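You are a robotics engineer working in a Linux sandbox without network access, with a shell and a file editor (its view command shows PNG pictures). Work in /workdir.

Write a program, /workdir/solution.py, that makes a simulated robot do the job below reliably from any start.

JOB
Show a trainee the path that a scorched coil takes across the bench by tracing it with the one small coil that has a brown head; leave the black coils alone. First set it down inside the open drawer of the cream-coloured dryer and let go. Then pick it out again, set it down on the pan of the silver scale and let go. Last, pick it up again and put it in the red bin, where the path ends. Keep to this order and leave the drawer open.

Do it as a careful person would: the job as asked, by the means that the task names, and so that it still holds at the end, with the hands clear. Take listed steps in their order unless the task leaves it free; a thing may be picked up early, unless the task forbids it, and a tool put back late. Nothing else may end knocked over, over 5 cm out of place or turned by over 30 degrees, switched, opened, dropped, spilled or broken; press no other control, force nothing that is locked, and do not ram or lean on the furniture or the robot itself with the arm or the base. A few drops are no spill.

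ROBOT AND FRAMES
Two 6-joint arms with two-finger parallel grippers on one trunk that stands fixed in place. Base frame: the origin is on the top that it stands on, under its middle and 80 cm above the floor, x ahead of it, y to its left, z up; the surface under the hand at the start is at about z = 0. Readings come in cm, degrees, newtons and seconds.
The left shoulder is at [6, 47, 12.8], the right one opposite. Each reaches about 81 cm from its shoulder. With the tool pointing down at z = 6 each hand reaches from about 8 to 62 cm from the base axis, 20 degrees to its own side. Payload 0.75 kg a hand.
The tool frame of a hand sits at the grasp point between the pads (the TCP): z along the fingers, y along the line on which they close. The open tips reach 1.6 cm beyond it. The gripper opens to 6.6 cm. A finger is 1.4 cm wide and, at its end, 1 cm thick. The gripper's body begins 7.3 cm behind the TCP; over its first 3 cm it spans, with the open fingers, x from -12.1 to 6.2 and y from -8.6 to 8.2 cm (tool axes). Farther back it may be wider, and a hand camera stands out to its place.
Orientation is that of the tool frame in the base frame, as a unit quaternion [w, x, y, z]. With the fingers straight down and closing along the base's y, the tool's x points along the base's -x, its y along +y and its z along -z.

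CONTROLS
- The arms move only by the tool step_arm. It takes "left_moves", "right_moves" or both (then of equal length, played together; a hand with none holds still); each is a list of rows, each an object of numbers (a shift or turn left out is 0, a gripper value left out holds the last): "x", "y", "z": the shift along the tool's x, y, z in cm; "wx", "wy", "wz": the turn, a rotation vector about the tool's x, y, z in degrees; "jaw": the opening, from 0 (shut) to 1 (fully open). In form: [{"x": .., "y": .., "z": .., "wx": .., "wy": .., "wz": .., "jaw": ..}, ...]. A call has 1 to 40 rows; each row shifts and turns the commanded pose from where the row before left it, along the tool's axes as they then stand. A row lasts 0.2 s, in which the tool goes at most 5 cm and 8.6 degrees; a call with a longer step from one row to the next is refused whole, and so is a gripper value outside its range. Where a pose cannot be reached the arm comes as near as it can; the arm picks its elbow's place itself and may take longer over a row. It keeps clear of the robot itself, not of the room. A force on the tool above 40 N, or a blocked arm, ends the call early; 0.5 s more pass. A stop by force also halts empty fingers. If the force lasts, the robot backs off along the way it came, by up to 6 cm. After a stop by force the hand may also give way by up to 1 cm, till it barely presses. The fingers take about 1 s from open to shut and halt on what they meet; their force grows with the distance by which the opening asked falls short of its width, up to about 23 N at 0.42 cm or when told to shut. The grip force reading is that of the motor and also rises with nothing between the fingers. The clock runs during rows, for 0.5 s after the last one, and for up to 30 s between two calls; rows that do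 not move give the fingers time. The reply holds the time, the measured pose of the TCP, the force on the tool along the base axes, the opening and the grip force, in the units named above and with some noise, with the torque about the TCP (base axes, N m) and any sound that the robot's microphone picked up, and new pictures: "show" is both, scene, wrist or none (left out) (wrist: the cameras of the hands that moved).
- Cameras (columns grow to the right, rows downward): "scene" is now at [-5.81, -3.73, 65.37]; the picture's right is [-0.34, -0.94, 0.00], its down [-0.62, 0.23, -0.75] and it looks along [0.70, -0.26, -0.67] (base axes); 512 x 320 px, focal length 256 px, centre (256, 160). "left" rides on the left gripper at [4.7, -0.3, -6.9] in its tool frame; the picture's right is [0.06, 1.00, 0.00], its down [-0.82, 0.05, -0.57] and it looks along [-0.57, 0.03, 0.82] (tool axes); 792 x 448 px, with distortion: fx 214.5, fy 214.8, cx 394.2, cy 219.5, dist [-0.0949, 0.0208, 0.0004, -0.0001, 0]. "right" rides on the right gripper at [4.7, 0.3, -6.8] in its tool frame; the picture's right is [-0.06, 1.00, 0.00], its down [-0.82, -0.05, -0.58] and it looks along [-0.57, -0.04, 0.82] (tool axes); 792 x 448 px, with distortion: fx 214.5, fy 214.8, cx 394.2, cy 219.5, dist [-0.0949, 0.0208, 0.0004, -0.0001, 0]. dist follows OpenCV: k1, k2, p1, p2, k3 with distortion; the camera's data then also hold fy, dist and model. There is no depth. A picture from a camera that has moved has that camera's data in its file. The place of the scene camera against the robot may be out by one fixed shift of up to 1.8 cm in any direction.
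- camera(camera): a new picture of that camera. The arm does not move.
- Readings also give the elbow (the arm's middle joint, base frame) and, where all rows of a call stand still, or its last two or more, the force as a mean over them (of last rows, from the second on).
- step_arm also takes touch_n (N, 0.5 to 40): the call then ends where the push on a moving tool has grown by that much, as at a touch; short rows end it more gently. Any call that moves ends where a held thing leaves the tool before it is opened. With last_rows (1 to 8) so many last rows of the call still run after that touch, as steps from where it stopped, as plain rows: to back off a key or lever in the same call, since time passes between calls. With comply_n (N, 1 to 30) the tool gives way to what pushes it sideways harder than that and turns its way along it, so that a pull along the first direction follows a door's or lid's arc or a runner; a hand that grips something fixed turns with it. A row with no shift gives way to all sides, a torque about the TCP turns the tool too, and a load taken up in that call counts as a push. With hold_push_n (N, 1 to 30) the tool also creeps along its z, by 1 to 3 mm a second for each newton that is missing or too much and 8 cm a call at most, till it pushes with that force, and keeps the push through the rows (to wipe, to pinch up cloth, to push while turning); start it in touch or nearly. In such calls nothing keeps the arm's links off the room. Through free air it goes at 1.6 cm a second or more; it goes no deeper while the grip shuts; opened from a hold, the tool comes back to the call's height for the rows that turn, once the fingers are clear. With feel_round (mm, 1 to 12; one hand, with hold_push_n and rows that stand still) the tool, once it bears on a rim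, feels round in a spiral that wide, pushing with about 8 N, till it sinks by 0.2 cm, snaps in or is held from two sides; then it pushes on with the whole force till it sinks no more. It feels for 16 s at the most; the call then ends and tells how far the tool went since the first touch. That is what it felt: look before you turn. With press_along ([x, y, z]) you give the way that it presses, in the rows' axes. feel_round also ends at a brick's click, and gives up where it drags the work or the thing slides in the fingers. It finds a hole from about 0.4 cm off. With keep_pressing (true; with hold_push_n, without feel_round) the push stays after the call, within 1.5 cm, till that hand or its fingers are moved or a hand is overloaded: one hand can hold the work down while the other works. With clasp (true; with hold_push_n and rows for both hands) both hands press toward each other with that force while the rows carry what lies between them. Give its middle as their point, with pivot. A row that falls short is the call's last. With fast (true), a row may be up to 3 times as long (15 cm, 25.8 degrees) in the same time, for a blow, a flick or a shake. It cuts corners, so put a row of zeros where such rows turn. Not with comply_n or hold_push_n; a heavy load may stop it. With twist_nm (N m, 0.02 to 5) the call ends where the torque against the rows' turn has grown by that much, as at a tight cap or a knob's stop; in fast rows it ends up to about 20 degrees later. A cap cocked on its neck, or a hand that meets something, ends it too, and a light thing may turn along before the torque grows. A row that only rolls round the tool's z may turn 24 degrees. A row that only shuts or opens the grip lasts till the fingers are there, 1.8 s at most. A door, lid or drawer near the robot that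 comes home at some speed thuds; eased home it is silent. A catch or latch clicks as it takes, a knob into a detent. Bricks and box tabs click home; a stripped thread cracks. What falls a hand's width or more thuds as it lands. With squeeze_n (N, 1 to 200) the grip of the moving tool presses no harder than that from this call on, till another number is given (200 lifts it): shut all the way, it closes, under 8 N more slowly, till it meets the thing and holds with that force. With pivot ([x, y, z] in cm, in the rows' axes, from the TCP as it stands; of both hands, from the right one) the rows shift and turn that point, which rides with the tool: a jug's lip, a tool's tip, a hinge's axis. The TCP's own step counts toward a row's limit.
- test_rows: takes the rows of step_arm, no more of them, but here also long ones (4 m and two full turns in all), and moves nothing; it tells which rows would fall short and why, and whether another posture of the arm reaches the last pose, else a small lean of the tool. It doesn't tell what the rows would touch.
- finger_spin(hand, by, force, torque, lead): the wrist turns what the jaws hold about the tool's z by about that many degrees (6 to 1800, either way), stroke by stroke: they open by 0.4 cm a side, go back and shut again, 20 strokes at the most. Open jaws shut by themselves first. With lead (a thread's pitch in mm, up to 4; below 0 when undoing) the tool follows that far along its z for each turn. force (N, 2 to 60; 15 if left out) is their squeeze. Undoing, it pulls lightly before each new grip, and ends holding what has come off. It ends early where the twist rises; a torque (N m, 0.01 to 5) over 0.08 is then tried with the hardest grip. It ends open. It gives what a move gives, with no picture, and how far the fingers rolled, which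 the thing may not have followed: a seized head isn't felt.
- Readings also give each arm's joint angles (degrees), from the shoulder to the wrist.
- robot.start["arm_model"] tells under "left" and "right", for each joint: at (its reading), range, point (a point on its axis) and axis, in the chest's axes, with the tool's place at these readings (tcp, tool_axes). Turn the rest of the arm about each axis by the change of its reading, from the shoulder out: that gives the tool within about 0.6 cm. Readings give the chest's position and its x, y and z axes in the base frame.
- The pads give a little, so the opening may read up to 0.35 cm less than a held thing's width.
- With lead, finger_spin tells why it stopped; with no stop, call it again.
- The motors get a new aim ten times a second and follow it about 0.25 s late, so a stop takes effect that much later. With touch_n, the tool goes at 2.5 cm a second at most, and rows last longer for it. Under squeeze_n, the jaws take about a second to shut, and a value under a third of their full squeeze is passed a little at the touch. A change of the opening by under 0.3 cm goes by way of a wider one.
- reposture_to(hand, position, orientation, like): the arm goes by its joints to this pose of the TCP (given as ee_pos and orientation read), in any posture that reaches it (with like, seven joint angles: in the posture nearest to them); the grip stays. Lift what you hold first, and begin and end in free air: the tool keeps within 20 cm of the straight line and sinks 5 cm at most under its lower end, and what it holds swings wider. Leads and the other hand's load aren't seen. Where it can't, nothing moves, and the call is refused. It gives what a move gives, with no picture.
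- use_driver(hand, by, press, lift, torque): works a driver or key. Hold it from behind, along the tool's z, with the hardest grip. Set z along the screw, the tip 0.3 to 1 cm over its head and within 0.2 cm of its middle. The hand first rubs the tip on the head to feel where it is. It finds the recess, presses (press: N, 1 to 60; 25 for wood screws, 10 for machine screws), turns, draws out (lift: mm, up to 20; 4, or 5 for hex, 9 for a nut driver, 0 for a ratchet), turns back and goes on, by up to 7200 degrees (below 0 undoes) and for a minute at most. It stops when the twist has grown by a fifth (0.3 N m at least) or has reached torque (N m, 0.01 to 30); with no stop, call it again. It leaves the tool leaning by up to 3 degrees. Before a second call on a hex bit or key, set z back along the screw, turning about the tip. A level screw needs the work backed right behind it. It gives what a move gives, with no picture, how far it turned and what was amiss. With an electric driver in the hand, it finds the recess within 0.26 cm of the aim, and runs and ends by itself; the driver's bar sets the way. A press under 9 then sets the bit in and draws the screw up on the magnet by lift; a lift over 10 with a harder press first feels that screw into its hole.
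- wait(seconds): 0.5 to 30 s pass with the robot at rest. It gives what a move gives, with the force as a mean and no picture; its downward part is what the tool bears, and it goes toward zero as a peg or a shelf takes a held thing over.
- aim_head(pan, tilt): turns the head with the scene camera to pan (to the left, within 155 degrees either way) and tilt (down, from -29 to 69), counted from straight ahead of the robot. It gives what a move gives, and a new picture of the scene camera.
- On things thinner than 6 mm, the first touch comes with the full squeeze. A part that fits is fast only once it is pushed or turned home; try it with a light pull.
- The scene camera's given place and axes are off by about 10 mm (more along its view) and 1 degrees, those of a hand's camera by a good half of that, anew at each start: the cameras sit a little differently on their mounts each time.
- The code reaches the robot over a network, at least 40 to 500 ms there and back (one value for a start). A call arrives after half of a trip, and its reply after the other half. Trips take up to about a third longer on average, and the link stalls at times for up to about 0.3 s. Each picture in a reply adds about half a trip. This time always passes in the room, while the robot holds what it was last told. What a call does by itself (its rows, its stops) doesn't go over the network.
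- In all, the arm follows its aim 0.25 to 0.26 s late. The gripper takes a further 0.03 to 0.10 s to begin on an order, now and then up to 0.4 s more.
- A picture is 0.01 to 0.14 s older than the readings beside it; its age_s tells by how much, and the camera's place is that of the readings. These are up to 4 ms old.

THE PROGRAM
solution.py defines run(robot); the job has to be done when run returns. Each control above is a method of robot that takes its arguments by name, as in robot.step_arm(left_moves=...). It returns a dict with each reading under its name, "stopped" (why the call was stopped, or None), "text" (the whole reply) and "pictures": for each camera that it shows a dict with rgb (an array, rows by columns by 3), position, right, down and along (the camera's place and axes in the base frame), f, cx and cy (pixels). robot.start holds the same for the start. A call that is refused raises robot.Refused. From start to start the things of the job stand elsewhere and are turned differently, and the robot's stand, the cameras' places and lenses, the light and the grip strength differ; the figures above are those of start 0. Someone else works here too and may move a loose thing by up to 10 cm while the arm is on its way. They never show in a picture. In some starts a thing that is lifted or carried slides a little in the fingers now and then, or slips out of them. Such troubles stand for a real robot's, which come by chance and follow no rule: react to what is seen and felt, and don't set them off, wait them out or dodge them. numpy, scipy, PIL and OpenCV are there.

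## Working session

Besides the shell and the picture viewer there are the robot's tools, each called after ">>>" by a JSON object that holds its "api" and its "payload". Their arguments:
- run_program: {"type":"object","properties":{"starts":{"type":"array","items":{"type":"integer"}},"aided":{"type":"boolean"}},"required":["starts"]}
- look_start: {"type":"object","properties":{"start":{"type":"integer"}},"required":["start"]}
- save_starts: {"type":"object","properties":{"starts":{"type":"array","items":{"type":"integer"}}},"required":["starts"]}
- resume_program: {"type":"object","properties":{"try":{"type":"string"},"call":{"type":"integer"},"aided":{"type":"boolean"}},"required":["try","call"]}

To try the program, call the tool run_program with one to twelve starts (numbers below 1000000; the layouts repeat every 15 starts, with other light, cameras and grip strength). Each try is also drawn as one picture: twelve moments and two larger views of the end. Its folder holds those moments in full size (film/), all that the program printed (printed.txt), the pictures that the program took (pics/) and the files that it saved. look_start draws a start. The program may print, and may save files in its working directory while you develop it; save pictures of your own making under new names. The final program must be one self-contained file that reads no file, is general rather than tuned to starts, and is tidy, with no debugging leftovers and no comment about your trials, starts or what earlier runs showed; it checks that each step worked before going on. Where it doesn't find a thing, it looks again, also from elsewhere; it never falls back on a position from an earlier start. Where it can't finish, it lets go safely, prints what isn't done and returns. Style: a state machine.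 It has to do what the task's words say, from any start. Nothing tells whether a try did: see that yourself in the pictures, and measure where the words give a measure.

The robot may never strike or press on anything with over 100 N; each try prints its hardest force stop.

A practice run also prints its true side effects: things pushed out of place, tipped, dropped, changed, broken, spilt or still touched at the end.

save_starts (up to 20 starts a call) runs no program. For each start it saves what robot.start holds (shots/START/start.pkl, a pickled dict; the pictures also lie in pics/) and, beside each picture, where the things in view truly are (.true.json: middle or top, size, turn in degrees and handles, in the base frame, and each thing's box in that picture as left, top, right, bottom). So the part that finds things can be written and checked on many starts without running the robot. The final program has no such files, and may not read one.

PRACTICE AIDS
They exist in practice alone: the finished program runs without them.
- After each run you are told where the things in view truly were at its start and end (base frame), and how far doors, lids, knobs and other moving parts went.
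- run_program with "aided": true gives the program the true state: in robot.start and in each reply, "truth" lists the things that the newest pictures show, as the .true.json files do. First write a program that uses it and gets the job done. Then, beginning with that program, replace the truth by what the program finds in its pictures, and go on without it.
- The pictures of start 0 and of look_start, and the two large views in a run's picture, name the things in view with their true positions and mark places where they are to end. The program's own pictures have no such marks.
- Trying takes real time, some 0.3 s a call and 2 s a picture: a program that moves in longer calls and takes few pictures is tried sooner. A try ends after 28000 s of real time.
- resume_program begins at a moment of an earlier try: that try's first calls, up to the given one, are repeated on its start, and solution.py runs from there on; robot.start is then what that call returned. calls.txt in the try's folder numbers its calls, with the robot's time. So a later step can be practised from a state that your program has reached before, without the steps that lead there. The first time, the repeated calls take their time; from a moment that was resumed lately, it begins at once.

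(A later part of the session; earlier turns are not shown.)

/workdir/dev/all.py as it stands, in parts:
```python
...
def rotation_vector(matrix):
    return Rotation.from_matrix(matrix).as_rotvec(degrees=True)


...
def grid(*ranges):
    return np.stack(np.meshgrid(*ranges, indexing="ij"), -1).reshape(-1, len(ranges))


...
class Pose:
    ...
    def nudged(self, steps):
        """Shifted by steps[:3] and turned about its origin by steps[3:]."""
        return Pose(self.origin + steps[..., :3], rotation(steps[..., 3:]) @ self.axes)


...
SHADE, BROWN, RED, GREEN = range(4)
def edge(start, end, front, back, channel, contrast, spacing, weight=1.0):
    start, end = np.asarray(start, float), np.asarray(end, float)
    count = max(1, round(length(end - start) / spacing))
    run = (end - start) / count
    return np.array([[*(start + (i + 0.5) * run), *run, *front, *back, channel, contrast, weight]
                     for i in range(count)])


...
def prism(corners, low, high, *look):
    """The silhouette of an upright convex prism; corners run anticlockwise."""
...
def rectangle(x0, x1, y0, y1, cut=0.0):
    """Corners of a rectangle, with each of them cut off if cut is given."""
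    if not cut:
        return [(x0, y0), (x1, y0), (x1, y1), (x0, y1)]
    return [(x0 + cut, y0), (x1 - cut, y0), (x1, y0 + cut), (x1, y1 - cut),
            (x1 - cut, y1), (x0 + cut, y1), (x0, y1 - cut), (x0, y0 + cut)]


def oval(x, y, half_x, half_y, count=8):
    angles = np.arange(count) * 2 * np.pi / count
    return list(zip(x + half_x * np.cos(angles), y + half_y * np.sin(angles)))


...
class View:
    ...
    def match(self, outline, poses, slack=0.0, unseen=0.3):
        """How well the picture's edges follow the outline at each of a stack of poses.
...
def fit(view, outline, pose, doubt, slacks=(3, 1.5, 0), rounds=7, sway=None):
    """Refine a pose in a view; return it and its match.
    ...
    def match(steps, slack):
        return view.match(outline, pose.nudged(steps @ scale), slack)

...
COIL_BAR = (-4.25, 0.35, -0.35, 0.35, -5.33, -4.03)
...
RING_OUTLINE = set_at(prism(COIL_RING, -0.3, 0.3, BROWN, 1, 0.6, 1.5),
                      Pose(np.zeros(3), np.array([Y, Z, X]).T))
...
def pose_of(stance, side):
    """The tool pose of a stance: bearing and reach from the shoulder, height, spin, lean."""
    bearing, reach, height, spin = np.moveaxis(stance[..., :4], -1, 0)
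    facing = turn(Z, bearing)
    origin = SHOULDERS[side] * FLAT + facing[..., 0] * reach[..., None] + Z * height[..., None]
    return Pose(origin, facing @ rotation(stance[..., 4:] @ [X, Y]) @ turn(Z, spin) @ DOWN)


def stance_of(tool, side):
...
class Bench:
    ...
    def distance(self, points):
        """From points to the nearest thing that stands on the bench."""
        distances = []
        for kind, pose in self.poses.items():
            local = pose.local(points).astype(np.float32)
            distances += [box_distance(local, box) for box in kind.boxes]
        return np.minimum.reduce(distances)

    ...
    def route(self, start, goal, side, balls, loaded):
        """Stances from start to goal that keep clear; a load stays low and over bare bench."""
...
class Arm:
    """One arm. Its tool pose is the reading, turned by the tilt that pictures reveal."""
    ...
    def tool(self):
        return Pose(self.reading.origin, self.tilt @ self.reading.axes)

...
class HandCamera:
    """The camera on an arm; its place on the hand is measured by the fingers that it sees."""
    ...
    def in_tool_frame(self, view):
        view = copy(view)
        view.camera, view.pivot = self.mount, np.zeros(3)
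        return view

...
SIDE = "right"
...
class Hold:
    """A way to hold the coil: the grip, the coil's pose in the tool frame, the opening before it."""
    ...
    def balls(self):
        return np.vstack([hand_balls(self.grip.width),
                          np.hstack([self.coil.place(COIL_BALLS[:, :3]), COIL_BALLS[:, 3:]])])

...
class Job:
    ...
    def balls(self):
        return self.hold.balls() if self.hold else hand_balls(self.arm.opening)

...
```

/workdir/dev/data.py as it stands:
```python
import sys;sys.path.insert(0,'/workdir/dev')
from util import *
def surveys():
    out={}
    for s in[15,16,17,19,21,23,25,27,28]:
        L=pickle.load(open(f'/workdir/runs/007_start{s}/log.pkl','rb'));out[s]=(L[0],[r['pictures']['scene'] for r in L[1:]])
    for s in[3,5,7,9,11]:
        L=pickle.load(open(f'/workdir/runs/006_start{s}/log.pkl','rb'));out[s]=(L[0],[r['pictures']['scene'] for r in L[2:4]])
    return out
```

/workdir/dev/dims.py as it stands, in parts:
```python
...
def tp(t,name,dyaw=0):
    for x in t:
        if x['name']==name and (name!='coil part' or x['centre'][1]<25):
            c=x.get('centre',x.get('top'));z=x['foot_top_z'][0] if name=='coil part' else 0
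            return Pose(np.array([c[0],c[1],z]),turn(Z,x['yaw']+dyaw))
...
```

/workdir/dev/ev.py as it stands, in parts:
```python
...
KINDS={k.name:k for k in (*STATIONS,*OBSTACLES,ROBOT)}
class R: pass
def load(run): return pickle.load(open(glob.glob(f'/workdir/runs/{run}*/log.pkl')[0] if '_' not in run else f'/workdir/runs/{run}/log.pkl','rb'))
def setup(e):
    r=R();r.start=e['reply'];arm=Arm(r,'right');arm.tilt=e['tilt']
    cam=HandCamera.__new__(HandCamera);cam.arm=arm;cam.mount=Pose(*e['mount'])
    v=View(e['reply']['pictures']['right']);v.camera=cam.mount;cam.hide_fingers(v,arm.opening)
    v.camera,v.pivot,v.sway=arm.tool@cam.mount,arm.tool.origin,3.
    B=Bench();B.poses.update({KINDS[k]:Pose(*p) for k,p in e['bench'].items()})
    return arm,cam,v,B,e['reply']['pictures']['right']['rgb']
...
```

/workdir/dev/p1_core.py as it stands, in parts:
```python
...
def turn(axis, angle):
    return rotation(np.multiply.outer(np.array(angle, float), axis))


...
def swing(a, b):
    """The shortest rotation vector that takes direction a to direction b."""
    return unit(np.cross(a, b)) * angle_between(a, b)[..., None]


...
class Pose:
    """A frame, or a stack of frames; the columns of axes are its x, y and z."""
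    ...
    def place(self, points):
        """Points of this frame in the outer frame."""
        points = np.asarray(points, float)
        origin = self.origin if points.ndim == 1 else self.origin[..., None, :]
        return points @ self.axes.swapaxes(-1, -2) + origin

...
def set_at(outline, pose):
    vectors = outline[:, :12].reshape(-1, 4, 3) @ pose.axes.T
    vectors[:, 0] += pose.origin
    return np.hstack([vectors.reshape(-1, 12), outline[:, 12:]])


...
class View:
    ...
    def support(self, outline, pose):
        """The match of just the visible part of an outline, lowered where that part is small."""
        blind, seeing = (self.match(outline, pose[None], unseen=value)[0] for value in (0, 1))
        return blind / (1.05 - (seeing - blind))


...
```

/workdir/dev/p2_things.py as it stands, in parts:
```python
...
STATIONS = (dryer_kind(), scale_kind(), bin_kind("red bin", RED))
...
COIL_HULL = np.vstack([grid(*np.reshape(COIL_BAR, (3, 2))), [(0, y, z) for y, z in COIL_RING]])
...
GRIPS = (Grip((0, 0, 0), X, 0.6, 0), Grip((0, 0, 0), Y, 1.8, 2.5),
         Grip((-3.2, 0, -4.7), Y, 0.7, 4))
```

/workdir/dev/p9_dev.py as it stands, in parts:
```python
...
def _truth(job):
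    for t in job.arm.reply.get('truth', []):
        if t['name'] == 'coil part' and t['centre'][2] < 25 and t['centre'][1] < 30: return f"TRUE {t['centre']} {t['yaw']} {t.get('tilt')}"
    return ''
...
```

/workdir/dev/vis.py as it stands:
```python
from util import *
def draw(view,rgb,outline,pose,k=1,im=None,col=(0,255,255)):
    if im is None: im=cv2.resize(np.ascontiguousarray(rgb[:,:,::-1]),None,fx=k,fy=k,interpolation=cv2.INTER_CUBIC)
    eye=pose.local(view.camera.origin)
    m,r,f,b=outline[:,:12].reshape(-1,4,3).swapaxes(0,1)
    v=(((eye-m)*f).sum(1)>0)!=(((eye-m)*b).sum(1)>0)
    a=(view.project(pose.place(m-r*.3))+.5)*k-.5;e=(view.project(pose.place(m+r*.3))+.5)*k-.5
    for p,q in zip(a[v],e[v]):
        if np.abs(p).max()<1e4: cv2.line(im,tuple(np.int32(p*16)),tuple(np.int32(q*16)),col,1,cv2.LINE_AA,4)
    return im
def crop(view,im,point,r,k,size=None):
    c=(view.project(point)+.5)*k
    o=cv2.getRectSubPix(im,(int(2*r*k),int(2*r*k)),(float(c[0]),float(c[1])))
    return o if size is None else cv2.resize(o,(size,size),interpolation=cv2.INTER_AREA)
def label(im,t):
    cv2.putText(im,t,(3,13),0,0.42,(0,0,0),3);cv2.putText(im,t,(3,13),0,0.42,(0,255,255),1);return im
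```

View /workdir/pics/m1.png

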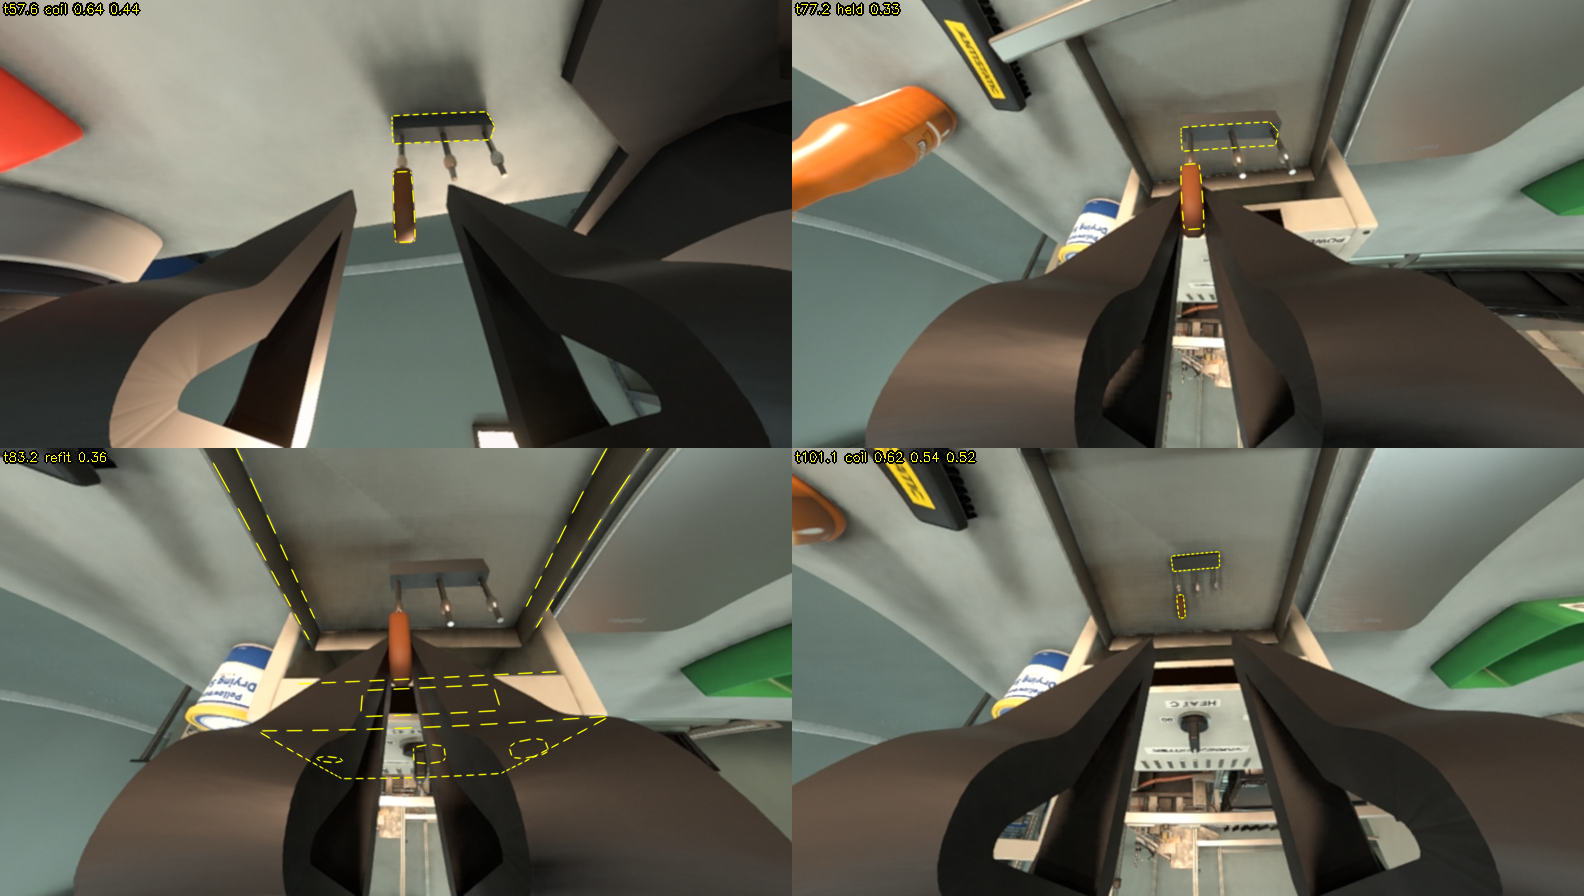

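```bash
cd /workdir && awk '/== grasp leg 1/{c++} c==1' runs/009_start0/trace.txt | cut -c1-190 | head -12; python dev/ev.py 009_start0 15 16 19 25; python - <<'E'
import sys;sys.path.insert(0,'dev')
from ev import *
for s in range(14):
    S=pickle.load(open(f'shots/{s}/start.pkl','rb'));r=R();r.start=S;a=Arm(r,'right');c=HandCamera(a);p=S['pictures']['right'];q=S['pictures']['scene']
    print(s,p['rgb'].shape[:2],p['f'],p.get('dist',[])[:2],c.mount.origin,np.round(c.mount.axes[:,2],2).tolist(),round(c.best_match,2),q['rgb'].shape[:2],q['f'],q['position'])
E
```

```text
== grasp leg 1 t 99.6 stance [  0.1  29.8   9.6   0.1   0.6 -19.8] op 3.77 TRUE [35.8, -48.8, 6.4] 91.0 0
      step n=1 t 100.5 at [ 35.7 -47.    9.5] err [0.15, 0.02, 0.34] rot [ 0.5 -0.4 -0.1] F [-1.3, -0.2, 5.8] op 3.77  
  search_coil ['0.67', '0.48', '0.44', '0.32'] [ 35.9 -46.9   8.7] yaw 92 tilt 1 [ 35.9 -48.8   6.7] TRUE [35.8, -48.8, 6.4] 91.0 0
      step n=2 t 105.0 at [ 35.7 -46.9   9.4] err [0.12, 0.1, 0.21] rot [ 0.5 -0.5 -0.1] F [2.0, 0.9, 5.4] op 0.57  
      step n=4 t 106.5 at [ 35.4 -46.9  13.4] err [-0.23, 0.14, -0.81] rot [0.7 1.2 0. ] F [1.4, 1.4, -6.8] op 0.57  
== carry leg 1 t 106.5 stance [  0.3  29.4  13.4  -0.    0.8 -18.1] op 0.57 TRUE [35.5, -48.8, 10.3] 93.0 2
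  vantage [ 22.5  55.1  18.3   8.    3.1 -19.5]
      step n=24 t 112.3 at [ 56.8 -26.1  18.2] err [-0.08, -0.24, -0.09] rot [-0.1  0.2 -0.2] F [-16.9, -6.7, -5.9] op 0.57  
      step n=1 t 113.1 at [ 56.8 -26.1  18.2] err [-0.06, -0.23, -0.08] rot [-0.1  0.2 -0.2] F [-15.5, -6.8, -6.2] op 0.57  
  held 0.22 [ 0.8 -0.   1.5] was [0.2 0.  0.9] turn [ -0.9 -22.6  -1.1] now [ 56.9 -26.1  17.4] yaw 120 tilt 1 TRUE [55.9, -28.9, 16.2] 122.0 60
  locate scale True 0.39 sup 0.45 [ 60.4 -25.7   0.2] yaw -1 tilt 1 was [ 59.8 -24.   -0.2] yaw 1 tilt 1 tilt [-1.6  0.5  0. ]
== set_down leg 1 t 113.1 stance [ 22.3  54.9  18.2   8.    3.2 -18.4] op 0.57 TRUE [55.9, -28.9, 16.2] 122.0 60
0 (448, 792) 214.5 [-0.1  0. ] [ 4.9  0.4 -8. ] [-0.58, -0.03, 0.82] 0.55 (320, 512) 256.2 [-5.8 -3.7 65.4]
1 (448, 792) 214.5 [-0.1  0. ] [ 4.6 -0.7 -7.2] [-0.57, -0.02, 0.82] 0.62 (320, 512) 245.7 [-7.5 -4.1 63.4]
2 (448, 792) 214.5 [-0.1  0. ] [ 4.3 -0.1 -6.2] [-0.57, -0.03, 0.82] 0.66 (320, 512) 216.7 [-9.2 -4.1 62. ]
3 (448, 792) 214.5 [-0.1  0. ] [ 5.4  1.  -6.9] [-0.57, -0.03, 0.82] 0.81 (320, 512) 221.6 [-6.8 -1.6 63.3]
4 (448, 792) 214.5 [-0.1  0. ] [ 4.2 -0.1 -7. ] [-0.57, -0.03, 0.82] 0.63 (320, 512) 198.7 [-7.6  1.2 62.4]
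5 (448, 792) 214.5 [-0.1  0. ] [ 4.8  0.6 -7.3] [-0.57, -0.06, 0.82] 0.65 (320, 512) 192.6 [-6.6 -1.8 63.6]
6 (448, 792) 214.5 [-0.1  0. ] [ 4.4  0.4 -6.3] [-0.57, -0.03, 0.82] 0.52 (320, 512) 237.7 [-6.7 -2.7 63.7]
7 (448, 792) 214.5 [-0.1  0. ] [ 4.1  0.5 -7.8] [-0.57, -0.03, 0.82] 0.64 (320, 512) 244.3 [-7.5 -2.6 62.9]
8 (448, 792) 214.5 [-0.1  0. ] [ 4.3  0.4 -7.4] [-0.57, -0.03, 0.82] 0.74 (320, 512) 241.9 [-9.5 -4.1 61.8]
9 (448, 792) 214.5 [-0.1  0. ] [ 4.8  0.5 -7.1] [-0.57, -0.04, 0.82] 0.7 (320, 512) 192.7 [-5.4 -1.8 65.3]
10 (448, 792) 214.5 [-0.1  0. ] [ 4.   0.4 -6.8] [-0.57, -0.02, 0.82] 0.66 (320, 512) 253.1 [-8.4 -2.5 62. ]
11 (448, 792) 214.5 [-0.1  0. ] [ 4.7  0.3 -7.8] [-0.57, -0.02, 0.82] 0.6 (320, 512) 223.3 [-7.6 -4.2 63.4]
12 (448, 792) 214.5 [-0.1  0. ] [ 4.1  0.4 -6.7] [-0.56, -0.04, 0.82] 0.61 (320, 512) 248.5 [-9.  -3.  61.7]
13 (448, 792) 214.5 [-0.1  0. ] [ 4.8  0.3 -6.8] [-0.57, -0.04, 0.82] 0.68 (320, 512) 213.0 [-8.1 -1.8 62.1]
```

View /workdir/pics/m1.png

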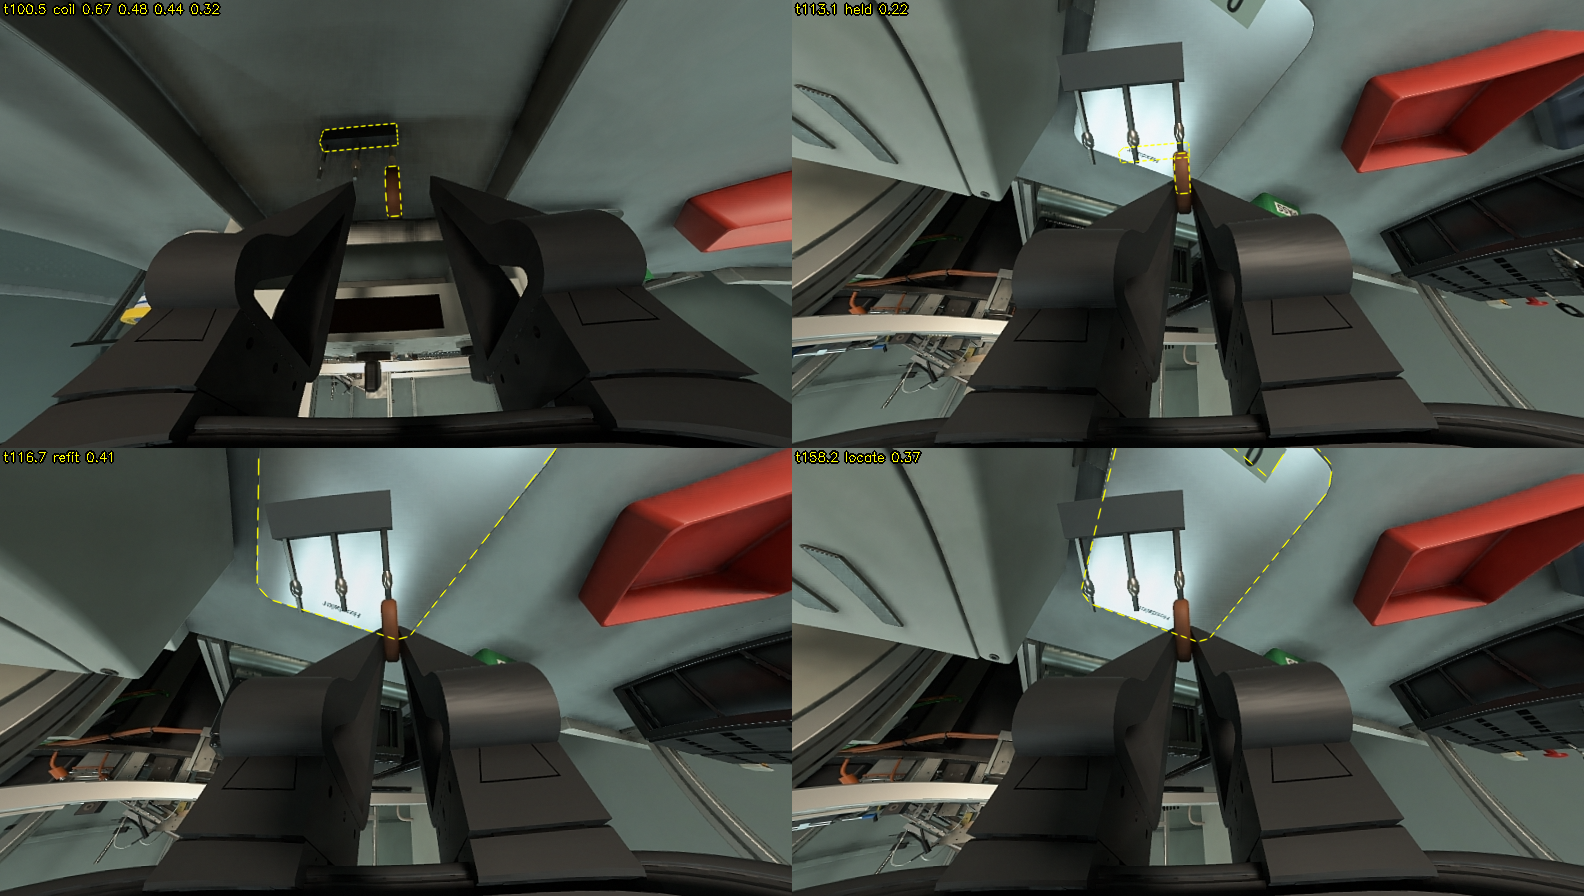

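```bash
cd /workdir && cat > t20.py <<'E'
import sys;sys.path.insert(0,'dev')
from ev import *
E=load('009_start0')['events']
arm,cam,v,B,rgb=setup(E[16]);h=Hold(GRIPS[0],Pose(*E[16]['known']),3.8)
print({k.name:p.origin for k,p in B.poses.items()})
a=pose_of(np.array([0.3,29.4,13.4,0,.8,-18.1]),SIDE);b=pose_of(np.array([22.5,55.1,18.3,8,3.1,-19.5]),SIDE)
r=B.route(a,b,SIDE,h.balls(),True);print(r)
P=pose_of(np.vstack([np.linspace(p,q,8) for p,q in zip(r,r[1:])]),SIDE)
c=(P@h.coil).place(COIL_HULL)
for i in range(0,40,2): print(P.origin[i],B.distance(c[i]).min().round(1))
E
python t20.py
```

```text
{'robot': array([0., 0., 0.]), "dryer's drawer": array([ 35.6, -49. ,  -0. ]), 'scale': array([ 59.8, -24. ,  -0.2]), 'red bin': array([45.3,  1.5, -0.6]), 'green bin': array([73.1,  1.2,  0.7]), 'press': array([28.6, 19.5,  0.1])}
[[  0.3  29.4  13.4  -0.    0.8 -18.1]
 [  0.3  29.4  13.4  -0.    0.8 -18.1]
 [  0.3  30.   18.3  -0.    0.8 -18.1]
 [ 22.5  30.   18.3   8.    3.1 -19.5]
 [ 22.5  55.1  18.3   8.    3.1 -19.5]
 [ 22.5  55.1  18.3   8.    3.1 -19.5]]
[ 35.4 -46.8  13.4] 4.2
[ 35.4 -46.8  13.4] 4.2
[ 35.4 -46.8  13.4] 4.2
[ 35.4 -46.8  13.4] 4.2
[ 35.4 -46.8  13.4] 4.2
[ 35.6 -46.8  14.8] 5.6
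[ 35.7 -46.8  16.2] 7.0
[ 35.9 -46.8  17.6] 7.5
[ 36.  -46.8  18.3] 7.5
[ 35.8 -43.5  18.3] 7.1
[ 35.2 -40.3  18.3] 6.2
[ 34.3 -37.1  18.3] 6.3
[ 33.7 -35.5  18.3] 6.1
[ 40.3 -32.8  18.3] 1.1
[ 47.  -30.   18.3] 2.7
[ 53.6 -27.3  18.3] 5.5
[ 56.9 -25.9  18.3] 6.9
[ 56.9 -25.9  18.3] 6.9
[ 56.9 -25.9  18.3] 6.9
[ 56.9 -25.9  18.3] 6.9
```

```bash
cd /workdir && cat > t21.py <<'E'
import sys;sys.path.insert(0,'dev')
from ev import *
import all as A
def model(cb,wp,wb,wc):
    parts=[prism(rectangle(*COIL_BAR[:4]),*COIL_BAR[4:],SHADE,cb,0.45),RING_OUTLINE]
    for x in(-0.05,-2,-3.95):
        if wp: parts+=[edge((x+s*.12,0,-3.6),(x+s*.12,0,-2.65),*(( Y,-Y) if s<0 else(-Y,Y)),SHADE,-.6,.45,wp) for s in(-1,1)]
        if wb and x<-1: parts+=[prism(oval(x,0,.24,.24,6),-2.5,-1.85,SHADE,0,.7,wb)]
    if wc: parts+=[edge((-4.25,y,-4.03),(.35,y,-4.03),np.sign(y)*Y,0*Y,SHADE,0,.45,wc) for y in(-.35,.35)]
    return np.vstack(parts)
items=[]
for s in(0,1,2,3,4,5,9,10):
    ref=None;n=0
    for e in load(f'009_start{s}')['events']:
        if e['what']=='coil': ref=None
        if e['what']=='held' and n<6:
            n+=1;ref=ref or Pose(*e['known']);arm,cam,v,B,rgb=setup(e)
            tt=[t for t in e['reply']['truth'] if t['name']=='coil part' and t['centre'][1]<30][0]['tilt']
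            items.append((s,cam.in_tool_frame(v),ref,tt,rgb))
pickle.dump([(s,r,t) for s,_,r,t,_ in items],open('/tmp/x.pkl','wb'))
def measure(v,o,ref):
    st=grid([-.6,-.3,0,.3,.6],[0],[-.6,0,.6],[0],range(-100,101,4),[0])
    P=ref.nudged(st);pr=v.match(o,P,3)-0.02*np.hypot(st[:,0],st[:,2])-0.0005*abs(st[:,4])
    return fit(v,o,P[np.argmax(pr)],(0.3,0.05,0.4,1,3,1),(3,1.5,0),sway=0)
for args in[(-1,0,0,0),(-.4,0,0,0),(-.4,1,0,0),(-.4,1,.5,0),(-.4,1.5,0,.5),(-.3,2,.5,.5)]:
    o=model(*args);out=[];ms=[]
    for s,v,ref,tt,rgb in items:
        p,m=measure(v,o,ref);out.append(rotation_vector(p.axes@ref.axes.T)[1]);ms.append(m)
    print(args,np.round(out).astype(int),'\n   ',np.round(np.array(ms)*100).astype(int))
print([t for *_,t,_ in items])
E
python t21.py
```

```text
(-1, 0, 0, 0) [-17   1  69  70  70  70  -2  -1  -2  -1   1   0  -4  -4 -43 -12  -1   0  -2  -2 -10 -11   0  -1  -3  -2  -9  -9   0   0  -2  -1 -47 -44  -1  -1  -4  -4   1   2   0   0
  -2  -3] 
    [26 31 48 57 49 61 42 40 55 55 47 42 44 48 33 33 50 56 45 37 35 29 53 56 48 47 35 35 54 55 48 44 35 33 52 58 51 38 44 35 54 56 42 47]
(-0.4, 0, 0, 0) [-10   0  70  70  70  70  -2  -2  -1  -1   1   2  -3  -4 -43 -13  -1   0  -1  -2 -10 -12   0  -1  -3  -4  -9  -9   0   0  -2  -1 -12 -39   0  -1  -4  -3   2   0   0   0
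  -1  -3] 
    [32 33 52 58 50 61 44 44 55 55 48 43 45 49 36 34 51 56 45 38 36 31 53 57 48 47 36 35 54 55 48 45 33 33 58 58 51 41 47 37 54 56 41 47]
(-0.4, 1, 0, 0) [  0   2  66  70  70  70  -1  -1   1   1   1   0  -1  -3 -43   0   0   1   0  -1 -11 -12   0   1  -3  -3 -10  -9   0  -1  -2   0 -11   1   1   1  -4  -4   2   1   0   1
  -1  -4] 
    [37 37 54 61 55 60 42 43 54 54 45 39 44 49 31 36 55 57 43 39 33 31 55 57 48 42 32 33 54 53 43 44 28 38 60 59 54 41 49 37 55 57 43 41]
(-0.4, 1, 0.5, 0) [  0   2  69  70  70  70  -1  -1   1   1   1   1  -3  -3 -11   0  -1   0   2  -1 -10 -10   0   1   2   0 -10  -9   0   1   0   0 -11   1   1   0  -4  -5   3   4   1   0
  -1   0] 
    [36 35 54 59 54 59 40 39 48 51 42 39 41 42 29 34 49 54 42 37 32 30 50 53 47 43 32 32 50 52 40 41 29 36 56 58 52 39 47 34 51 53 41 38]
(-0.4, 1.5, 0, 0.5) [  0   2  66  70  70  70   0  -1   1   1   1   3  -2  -3 -45   0   0   0  -1  -1   0   1   0   0  -1  -1   1   0   0   0  -2   0   0   1   1   0  -4  -4   2   1   0   1
  -1   1] 
    [39 32 56 62 56 63 40 42 54 55 42 40 42 45 36 37 54 59 47 41 34 33 55 57 51 45 37 32 54 56 42 43 33 37 62 62 55 44 52 40 53 57 41 36]
(-0.3, 2, 0.5, 0.5) [ 0  0 63 70 54 70  0 -1  0  1  1  2 -4 -3  0  1  0  1  1 -2  1  0  1  1  1  2  0  0  0  1 -2 -1  0  1  4  0 -4 -4  2  1  1  3 -1 -1] 
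    [38 38 54 61 54 62 39 42 50 53 39 38 40 41 29 38 54 57 43 39 35 35 52 54 48 44 36 34 52 54 39 41 35 37 58 60 54 43 51 40 51 55 39 36]
[1, 0, 60, 60, 62, 61, 15, 2, 2, 3, 2, 3, 5, 3, 2, 2, 3, 3, 3, 2, 4, 1, 2, 3, 3, 7, 4, 5, 7, 4, 4, 5, 7, 4, 4, 5, 3, 4, 19, 4, 1, 1, 2, 1]
```

```bash
cd /workdir && cat > t22.py <<'E'
import sys;sys.path.insert(0,'dev')
from ev import *
from dims import tp
from data import surveys
SV={k%15:v[0]['truth'] for k,v in surveys().items()}
res={}
for s in map(int,sys.argv[1:]):
    L=load(f'009_start{s}');T=SV[s];seen=set();last=None
    P=[tp(T,'dryer drawer tray',90),tp(T,'parts scale pan',90),tp(T,'reject bin')]
    W=np.vstack([set_at(k.outline,p) for k,p in zip(STATIONS,P)])
    for i,e in enumerate(L['events']):
        t=e['reply']['time']
        if t in seen: continue
        seen.add(t);tl=e['tilt'];e['tilt']=np.eye(3);arm,cam,v,B,rgb=setup(e);o=arm.tool.origin
        w=set_at(W,Pose(-o,np.eye(3)));st=stance_of(arm.tool,SIDE)
        starts=[Pose(o,np.eye(3))]*2+([Pose(o,turn(Z,st[0])@last@turn(Z,-st[0]))]*2 if last is not None else [])
        p,m=max((fit(v,w,q,(1,1,1,2.5,2.5,2.5),(15,7,3,1.5,0),8,sway=0) for q in starts),key=lambda f:f[1])
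        F=turn(Z,st[0]);last=F.T@p.axes@F;err=rotation_vector(last.T)
        res[s,t]=(p.origin,p.axes,v.support(w,p))
        print(s,i,e['what'][:4],st.round().astype(int),f'sup {v.support(w,p):.2f} err(plane)',err,'shift',F.T@(o-p.origin),'believed',F.T@rotation_vector(tl))
pickle.dump(res,open(f'/tmp/truecam{sys.argv[1]}.pkl','wb'))
E
(python t22.py 4 5 > /tmp/a.txt & python t22.py 9 2 > /tmp/b.txt; wait); cat /tmp/a.txt /tmp/b.txt | cut -c1-150 | head -75
```

```text
4 0 coil [ 90  27  18 -49 -16 -13] sup 0.42 err(plane) [-1.8 -0.8  0.6] shift [ 0.3 -0.1 -0.1] believed [0. 0. 0.]
4 2 coil [ 93  30  13 -52 -15 -11] sup 0.30 err(plane) [-0.3 -1.1  0.9] shift [ 0.3 -0.3  0.4] believed [0. 0. 0.]
4 3 coil [ 92  30  11 -50 -14 -13] sup 0.34 err(plane) [-1.  -1.3  0.8] shift [0.1 0.1 0.2] believed [0. 0. 0.]
4 4 coil [ 90  31   7 -49 -14 -13] sup 0.32 err(plane) [-1.1  0.4  1.7] shift [0.1 0.1 0.4] believed [0. 0. 0.]
4 5 coil [ 90  31   6 -49 -14 -13] sup 0.28 err(plane) [-1.3 -1.1  2.2] shift [-0.3 -0.   0.1] believed [0. 0. 0.]
4 6 held [ 22  29  20   8   1 -18] sup 0.53 err(plane) [-2.3 -0.1  1.8] shift [-0.2 -0.2  0. ] believed [0. 0. 0.]
4 8 held [ 28  31  16   0   1 -21] sup 0.45 err(plane) [-2.2 -0.3  1.4] shift [-0.4  0.1 -0.1] believed [-1.8  1.   0. ]
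4 10 coil [ 24  29  20   4   3 -17] sup 0.57 err(plane) [-2.4 -0.3  1.8] shift [-0.4 -0.1 -0.1] believed [-1.8  0.8  0. ]
4 12 coil [ 28  30  16  -1   0 -20] sup 0.48 err(plane) [-2.  -0.4  1.4] shift [-0.5 -0.1 -0.2] believed [-1.8  1.   0. ]
4 13 coil [ 28  30  14   1   3 -20] sup 0.50 err(plane) [-2.1 -0.1  1.6] shift [-0.4  0.  -0.2] believed [-1.8  1.   0. ]
4 14 coil [ 28  31  11  -1   2 -20] sup 0.28 err(plane) [-1.6 -1.9  0.8] shift [ 0.3 -0.2 -0.8] believed [-1.8  1.   0. ]
4 15 coil [ 28  32   9   0   2 -21] sup 0.33 err(plane) [-1.7  0.1 -0.7] shift [-0.1 -0.1 -0.5] believed [-1.8  1.   0. ]
4 16 held [ 52  41  19   8   3 -22] sup 0.47 err(plane) [-2.4 -0.1  1.7] shift [-0.3 -0.  -0.1] believed [-1.2  1.6  0. ]
4 18 held [ 56  45  14   2   2 -18] sup 0.50 err(plane) [-2.6  0.2  2. ] shift [-0.1  0.1 -0.1] believed [-1.6  0.4 -0. ]
4 20 coil [ 53  43  18   4   2 -14] sup 0.49 err(plane) [-2.6 -1.6  1.9] shift [-0.7  0.1 -0.1] believed [-1.7  0.3 -0. ]
4 22 coil [ 56  42  13   1   1 -29] sup 0.48 err(plane) [-2.7 -0.4  2.3] shift [-0.2  0.2 -0.3] believed [-1.6  0.4 -0. ]
4 23 coil [ 56  42  13   3   4 -31] sup 0.50 err(plane) [-2.5 -0.9  2.1] shift [-0.4  0.2 -0.3] believed [-1.6  0.3 -0. ]
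4 24 coil [ 56  44   9   1   2 -31] sup 0.47 err(plane) [-2.8 -0.7  1.6] shift [-0.4  0.4 -0.2] believed [-1.6  0.4 -0. ]
4 25 coil [ 56  45   8   2   3 -31] sup 0.50 err(plane) [-2.6 -0.2  2.1] shift [-0.2  0.4 -0.2] believed [-1.6  0.4 -0. ]
4 26 held [ 85  58  15  28  15 -26] sup 0.52 err(plane) [-1.4 -1.7 -0.3] shift [-0.8 -0.3 -0.2] believed [-1.3  1.1 -0. ]
4 28 held [ 90  63  12  22   9 -23] sup 0.68 err(plane) [-1.4 -0.1  1.7] shift [-0.2 -0.2 -0.1] believed [ 0.3 -0.3 -0. ]
4 30 coil [ 87  60  14   5   3 -19] sup 0.70 err(plane) [-0.5 -1.7  1.4] shift [-0.6 -0.4 -0.2] believed [ 0.3 -0.2 -0. ]
5 0 coil [ 49  16  17 -69 -19  -8] sup 0.43 err(plane) [ 4.4 -0.5  3.5] shift [-1.2  1.5 -0.9] believed [0. 0. 0.]
5 2 coil [ 37  23  13 -82 -23  -2] sup 0.53 err(plane) [4.6 0.1 1.3] shift [-0.7  1.4 -0.8] believed [0. 0. 0.]
5 3 coil [ 39  22  11 -84 -24  -2] sup 0.52 err(plane) [4.6 0.2 1.1] shift [-0.8  1.4 -0.8] believed [0. 0. 0.]
5 4 coil [ 34  22   8 -80 -23  -5] sup 0.54 err(plane) [ 4.  -0.2  0.4] shift [-0.6  1.2 -1. ] believed [0. 0. 0.]
5 5 coil [ 34  22   7 -78 -23  -4] sup 0.54 err(plane) [ 4.1  0.3 -0.1] shift [-0.5  1.1 -1.1] believed [0. 0. 0.]
5 6 held [-16  24  19   0   0 -16] sup 0.49 err(plane) [ 4.1 -2.5  1.4] shift [-0.2  0.2  0.4] believed [0. 0. 0.]
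5 8 held [-14  30  15  -2   0 -13] sup 0.53 err(plane) [ 4.5 -3.1  1.4] shift [0. 0. 0.] believed [-0.4 -3.7  0. ]
5 10 coil [-15  28  20   0   0 -11] sup 0.57 err(plane) [ 4.7 -2.7  1.9] shift [-0.1  0.1  0.4] believed [-0.3 -3.7  0. ]
5 12 coil [-12  29  15  -5  -7 -15] sup 0.47 err(plane) [ 4.  -2.3  1.7] shift [-0.4  0.3 -0.2] believed [-0.5 -3.7  0. ]
5 13 coil [-13  29  14  -2  -5 -18] sup 0.36 err(plane) [ 3.  -2.6  0.2] shift [-0.4  0.8 -0.1] believed [-0.5 -3.7  0. ]
5 14 coil [-13  30  10  -3  -5 -17] sup 0.37 err(plane) [ 4.2 -5.7  2.1] shift [-0.1  0.4 -1. ] believed [-0.5 -3.7  0. ]
5 15 coil [-12  31  10  -3  -5 -18] sup 0.43 err(plane) [ 4.2 -4.5  0.5] shift [-0.4  0.1 -0.7] believed [-0.5 -3.7  0. ]
5 16 held [ 37  38  18   7   6 -16] sup 0.48 err(plane) [ 4.1 -2.2  1.3] shift [0.3 0.4 0.6] believed [-3.1 -2.1  0. ]
5 18 held [ 36  43  14   8   2 -16] sup 0.44 err(plane) [ 4. -2.  1.] shift [0.1 0.3 0.5] believed [ 0.5 -2.1 -0.1]
5 20 coil [ 35  42  18  11   3 -13] sup 0.46 err(plane) [ 4.4 -2.7  1.6] shift [-0.1  0.5  0.6] believed [ 0.6 -2.  -0.1]
5 22 coil [ 36  41  12   7  -1 -24] sup 0.44 err(plane) [ 3.  -2.9  0.3] shift [-0.4  0.3  0.6] believed [ 0.5 -2.  -0.1]
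5 23 coil [ 37  41  12  10   1 -28] sup 0.46 err(plane) [ 2.9 -3.3 -0.1] shift [-0.4 -0.   0.6] believed [ 0.5 -2.1 -0.1]
5 24 coil [ 37  43   9  10   3 -27] sup 0.43 err(plane) [ 1.7 -3.7 -1. ] shift [-0.5  0.1  0.6] believed [ 0.5 -2.1 -0.1]
5 25 coil [ 38  44   8   8   2 -28] sup 0.45 err(plane) [ 1.7 -3.1 -0.8] shift [-0.3 -0.1  0.6] believed [ 0.5 -2.1 -0.1]
5 26 held [ 73  40  15   9   6 -28] sup 0.63 err(plane) [ 4.3 -3.4  1.2] shift [-0.   0.   1.1] believed [-0.8 -1.9 -0.1]
5 28 held [ 75  47  12   8   1 -22] sup 0.60 err(plane) [ 6.1 -2.2  1.8] shift [-0.1  0.1  1. ] believed [ 3.7 -3.2 -0.2]
5 30 coil [ 72  43  15  12   1 -20] sup 0.63 err(plane) [ 6.4 -3.7  2.2] shift [-0.4  0.1  0.8] believed [ 3.9 -3.  -0.2]
9 0 coil [ 39  30  18 -46 -15 -14] sup 0.51 err(plane) [-5.4  0.2  4.7] shift [ 0.1 -0.3  0.2] believed [0. 0. 0.]
9 2 coil [ 44  30  13 -79 -16  -5] sup 0.40 err(plane) [-6.   0.4  4.9] shift [ 0.8 -0.3 -0.3] believed [0. 0. 0.]
9 3 coil [ 42  30  11 -81 -15  -4] sup 0.41 err(plane) [-5.8  0.4  5.5] shift [ 0.7 -0.1 -0.3] believed [0. 0. 0.]
9 4 coil [ 40  31   7 -79 -16  -4] sup 0.31 err(plane) [-1.6  1.4  2.8] shift [0.9 0.4 1.3] believed [0. 0. 0.]
9 5 coil [ 39  31   6 -77 -17  -6] sup 0.39 err(plane) [-2.9  1.8  5.3] shift [1.  0.  0.5] believed [0. 0. 0.]
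9 6 held [ -4  25  20 -12  -5 -20] sup 0.48 err(plane) [-6.  -0.1  3.9] shift [-0.4 -0.1  0.1] believed [0. 0. 0.]
9 8 held [ -5  29  16   0   2 -21] sup 0.47 err(plane) [-5.6  0.7  5.1] shift [-0.4  0.  -0.2] believed [-2.4  0.1  0. ]
9 10 coil [ -4  26  19  -3   4 -18] sup 0.54 err(plane) [-5.4  1.3  4.4] shift [-0.7 -0.2 -0. ] believed [-2.4  0.2  0. ]
9 12 coil [ -5  28  16   0   4 -21] sup 0.53 err(plane) [-5.4  0.9  5. ] shift [-0.4 -0.  -0.3] believed [-2.4  0.1  0. ]
9 13 coil [ -6  28  14   0   5 -22] sup 0.48 err(plane) [-5.2  0.7  5.3] shift [-0.8  0.1 -0.4] believed [-2.4  0.1  0. ]
9 14 coil [ -6  30  11   1   6 -20] sup 0.35 err(plane) [-4.7  0.4  5.2] shift [-1.3  0.3 -0.4] believed [-2.4  0.1  0. ]
9 15 coil [ -7  30   9  -1   5 -22] sup 0.34 err(plane) [-3.8  2.2  7. ] shift [-0.1  0.1 -0.6] believed [-2.4  0.1  0. ]
9 16 held [ 23  53  19 -23  -6 -20] sup 0.49 err(plane) [-5.9 -0.4  3.8] shift [-0.6  0.3 -0.3] believed [-2.   1.2  0. ]
9 18 held [ 21  57  14 -24  -6 -18] sup 0.47 err(plane) [-5.3 -0.8  4.4] shift [-0.2  0.  -0.6] believed [-2.4 -0.8 -0. ]
9 20 coil [ 23  55  19 -27  -4 -16] sup 0.53 err(plane) [-5.7  1.8  3.5] shift [ 0.4  0.3 -0.1] believed [-2.4 -0.8 -0. ]
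9 22 coil [ 23  54  11 -28 -13 -33] sup 0.42 err(plane) [-6.4  0.3  5.2] shift [ 0.2  0.6 -0.2] believed [-2.4 -0.7 -0. ]
9 23 coil [ 22  54  12 -29 -11 -34] sup 0.47 err(plane) [-6.3 -1.2  5. ] shift [-0.2  0.5 -0.5] believed [-2.4 -0.8 -0. ]
9 24 coil [ 21  56  10 -26 -10 -35] sup 0.39 err(plane) [-6.   0.1  6.1] shift [ 0.5  0.2 -0.5] believed [-2.4 -0.8 -0. ]
9 25 coil [ 21  57   8 -27 -11 -38] sup 0.49 err(plane) [-6.4  1.3  5.4] shift [ 0.7  0.8 -0.1] believed [-2.4 -0.8 -0. ]
9 26 held [ 43  62  14  16  14 -41] sup 0.56 err(plane) [-4.1  0.1  5.1] shift [-0.5  0.5 -1.2] believed [-2.5  0.1 -0. ]
9 28 held [ 41  70  13 -10  -1 -37] sup 0.67 err(plane) [-5.7  1.   2.6] shift [-0.4  0.3 -0.6] believed [-4.8  1.1 -0. ]
9 30 coil [ 44  63  13 -10   1 -36] sup 0.63 err(plane) [-6.   1.3  4.3] shift [-0.3  0.6 -0.5] believed [-4.7  1.3 -0. ]
2 0 coil [ 92  12  17  57  20 -14] sup 0.54 err(plane) [-3.1 -0.7  3.8] shift [-1.   0.3 -1.7] believed [0. 0. 0.]
2 2 coil [101  19  13  61  17  -9] sup 0.62 err(plane) [-2.3 -0.3  4.5] shift [-0.4 -0.3 -0.8] believed [0. 0. 0.]
2 3 coil [104  18  11  58  19 -11] sup 0.57 err(plane) [-1.8  0.1  4.5] shift [-0.  -0.3 -0.9] believed [0. 0. 0.]
2 4 coil [107  19   8  53  17 -12] sup 0.63 err(plane) [-1.3  2.5  3.9] shift [ 0.1 -0.   0. ] believed [0. 0. 0.]
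2 5 coil [109  19   6  52  17 -12] sup 0.57 err(plane) [-1.9  0.9  3.8] shift [-0.1  0.2 -0.4] believed [0. 0. 0.]
2 6 held [ -6  26  20 -10  -3 -20] sup 0.50 err(plane) [-4.8  1.3  5.6] shift [-0.3 -0.2 -0. ] believed [0. 0. 0.]
2 8 held [ -6  30  15  -1   2 -21] sup 0.36 err(plane) [-5.   2.1  5.8] shift [ 0.1  0.1 -0.2] believed [-2.4  1.3  0. ]
2 10 coil [ -3  28  20  -4   3 -15] sup 0.56 err(plane) [-4.4  1.5  6.4] shift [-0.  -0.2 -0.2] believed [-2.3  1.4  0. ]
2 12 coil [ -1  23  17  -5   0 -41] sup 0.52 err(plane) [-6.4  0.5  4.7] shift [-0.7  0.2 -0.4] believed [-2.3  1.5  0. ]
```

```bash
cd /workdir && (python t22.py 1 3 > /tmp/c.txt & python t22.py 10 0 > /tmp/d.txt; wait); cat > t23.py <<'E'
import sys;sys.path.insert(0,'dev')
from ev import *
REF={}
for f in(4,9,1,10): REF.update(pickle.load(open(f'/tmp/truecam{f}.pkl','rb')))
def est(v,k,p0,sway,n,rounds):
    p=p0
    for i in range(n): p,m=fit(v,k.outline,p,(0.8,0.8,0.7,.1,.1,3),(7.5,3,1.5,0) if i==0 else (3,1.5,0),rounds,sway=sway)
    return p,m
rows=[]
for s in map(int,sys.argv[1:]):
    L=load(f'009_start{s}');Es=[e for e in L['events'] if e['what'] in('locate','refit')][1:10]
    good=[]
    for e in L['events']:
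        o,R_,sup=REF.get((s,e['reply']['time']),(0,0,0))
        if sup>.46:
            e2=dict(e,tilt=np.eye(3));a=setup(e2)[0];st=stance_of(a.tool,SIDE);F=turn(Z,st[0])
            if abs(st[3])<35: good.append(F.T@rotation_vector(R_.T))
    ref=np.median(good,0);print(s,'ref',ref)
    for e in Es:
        tl=e['tilt'];e['tilt']=np.eye(3);arm,cam,v,B,rgb=setup(e);k=KINDS[e['station']];o=arm.tool.origin;F=turn(Z,stance_of(arm.tool,SIDE)[0])
        p=Pose(*e['fit'][:2]);p=Pose(o+tl.T@(p.origin-o),tl.T@p.axes);out=[]
        for q in[p]+[est(v,k,p,*a)[0] for a in((6,1,9),(6,3,9))]:
            out.append((F.T@swing(q.axes[:,2],Z)-ref)[:2])
        rows.append((k.name[:3]+e['what'][:1]+str(int(arm.opening>2)),out))
for key in sorted({r[0] for r in rows}):
    a=np.array([r[1] for r in rows if r[0]==key]);print(key,len(a),'mean',a.mean(0).ravel(),'rms',np.sqrt((a**2).mean(0)).ravel())
E
(python t23.py 1 2 3 4 > /tmp/a.txt & python t23.py 5 9 10 0 > /tmp/b.txt; wait); cat /tmp/a.txt /tmp/b.txt
```

```text
1 ref [ 0.4 -2.4  1.2]
2 ref [-6.3  0.7  4.7]
3 ref [ 1.  -0.7  0.2]
4 ref [-2.4 -0.3  1.7]
dryl0 4 mean [1.4 0.8 1.1 0.9 1.2 0.8] rms [2.1 0.9 1.5 1.  1.4 0.8]
dryr0 4 mean [ 1.5  0.6  0.9 -0.1  0.8  0. ] rms [2.  0.7 1.5 0.8 1.4 0.6]
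dryr1 4 mean [1.2 0.9 0.6 1.2 1.1 0.9] rms [1.5 1.  1.  1.4 1.3 0.9]
redl0 3 mean [0.3 0.7 0.7 0.6 1.1 0.1] rms [1.8 0.9 2.6 1.5 2.6 1.3]
redr0 3 mean [ 0.3  0.3  0.3 -0.2 -0.3 -0.4] rms [1.1 1.3 1.3 1.1 1.  0.5]
redr1 3 mean [ 0.   0.2 -0.1 -0.2  0.9 -0.5] rms [1.2 0.3 2.  1.7 1.3 0.7]
scal0 3 mean [ 0.8  0.3  0.6  0.1 -0.   0.3] rms [1.1 0.4 0.7 0.3 0.5 0.5]
scar0 3 mean [ 0.1  0.2  0.  -0.6 -0.2 -0.9] rms [0.9 0.6 1.2 1.  0.9 1.2]
scar1 8 mean [ 0.8  0.4  0.8  0.6  0.8 -0.2] rms [1.  0.9 1.3 1.  1.2 1.5]
5 ref [ 4.4 -2.7  1.6]
9 ref [-5.7  0.7  4.4]
10 ref [-3.1 -0.2  5.4]
0 ref [-1.6 -1.5  0.9]
dryl0 4 mean [-0.2 -0.1 -1.1 -0.4 -1.2 -0.5] rms [2.9 0.8 2.4 1.3 2.4 1.3]
dryr0 4 mean [-0.9  0.  -0.3 -0.6 -1.2 -0.6] rms [2.5 0.6 1.4 1.1 2.  1.1]
dryr1 4 mean [-0.1  0.1 -0.   0.1  0.2  0.1] rms [1.1 0.8 0.9 1.  0.8 0.8]
redl0 3 mean [ 0.2  0.3  0.  -0.7  0.4 -0.2] rms [0.7 0.6 0.2 0.7 0.6 0.5]
redr0 3 mean [-0.2  0.4 -0.4  0.5 -0.1  0.1] rms [0.5 0.4 0.7 0.6 0.5 0.4]
redr1 3 mean [ 0.4 -0.   0.6  0.2  0.6 -0.2] rms [0.6 0.2 1.1 0.3 1.  0.7]
scal0 6 mean [ 0.1  1.3  0.8 -0.3  0.1 -0.7] rms [2.2 2.3 1.7 1.8 0.8 0.9]
scar0 6 mean [-0.2  1.4  0.1  1.   0.3  1. ] rms [1.5 2.1 0.4 2.1 1.4 1.8]
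scar1 3 mean [-0.3 -0.2 -0.4  0.  -0.   0.1] rms [1.  0.5 0.5 0.3 0.7 0.2]
```

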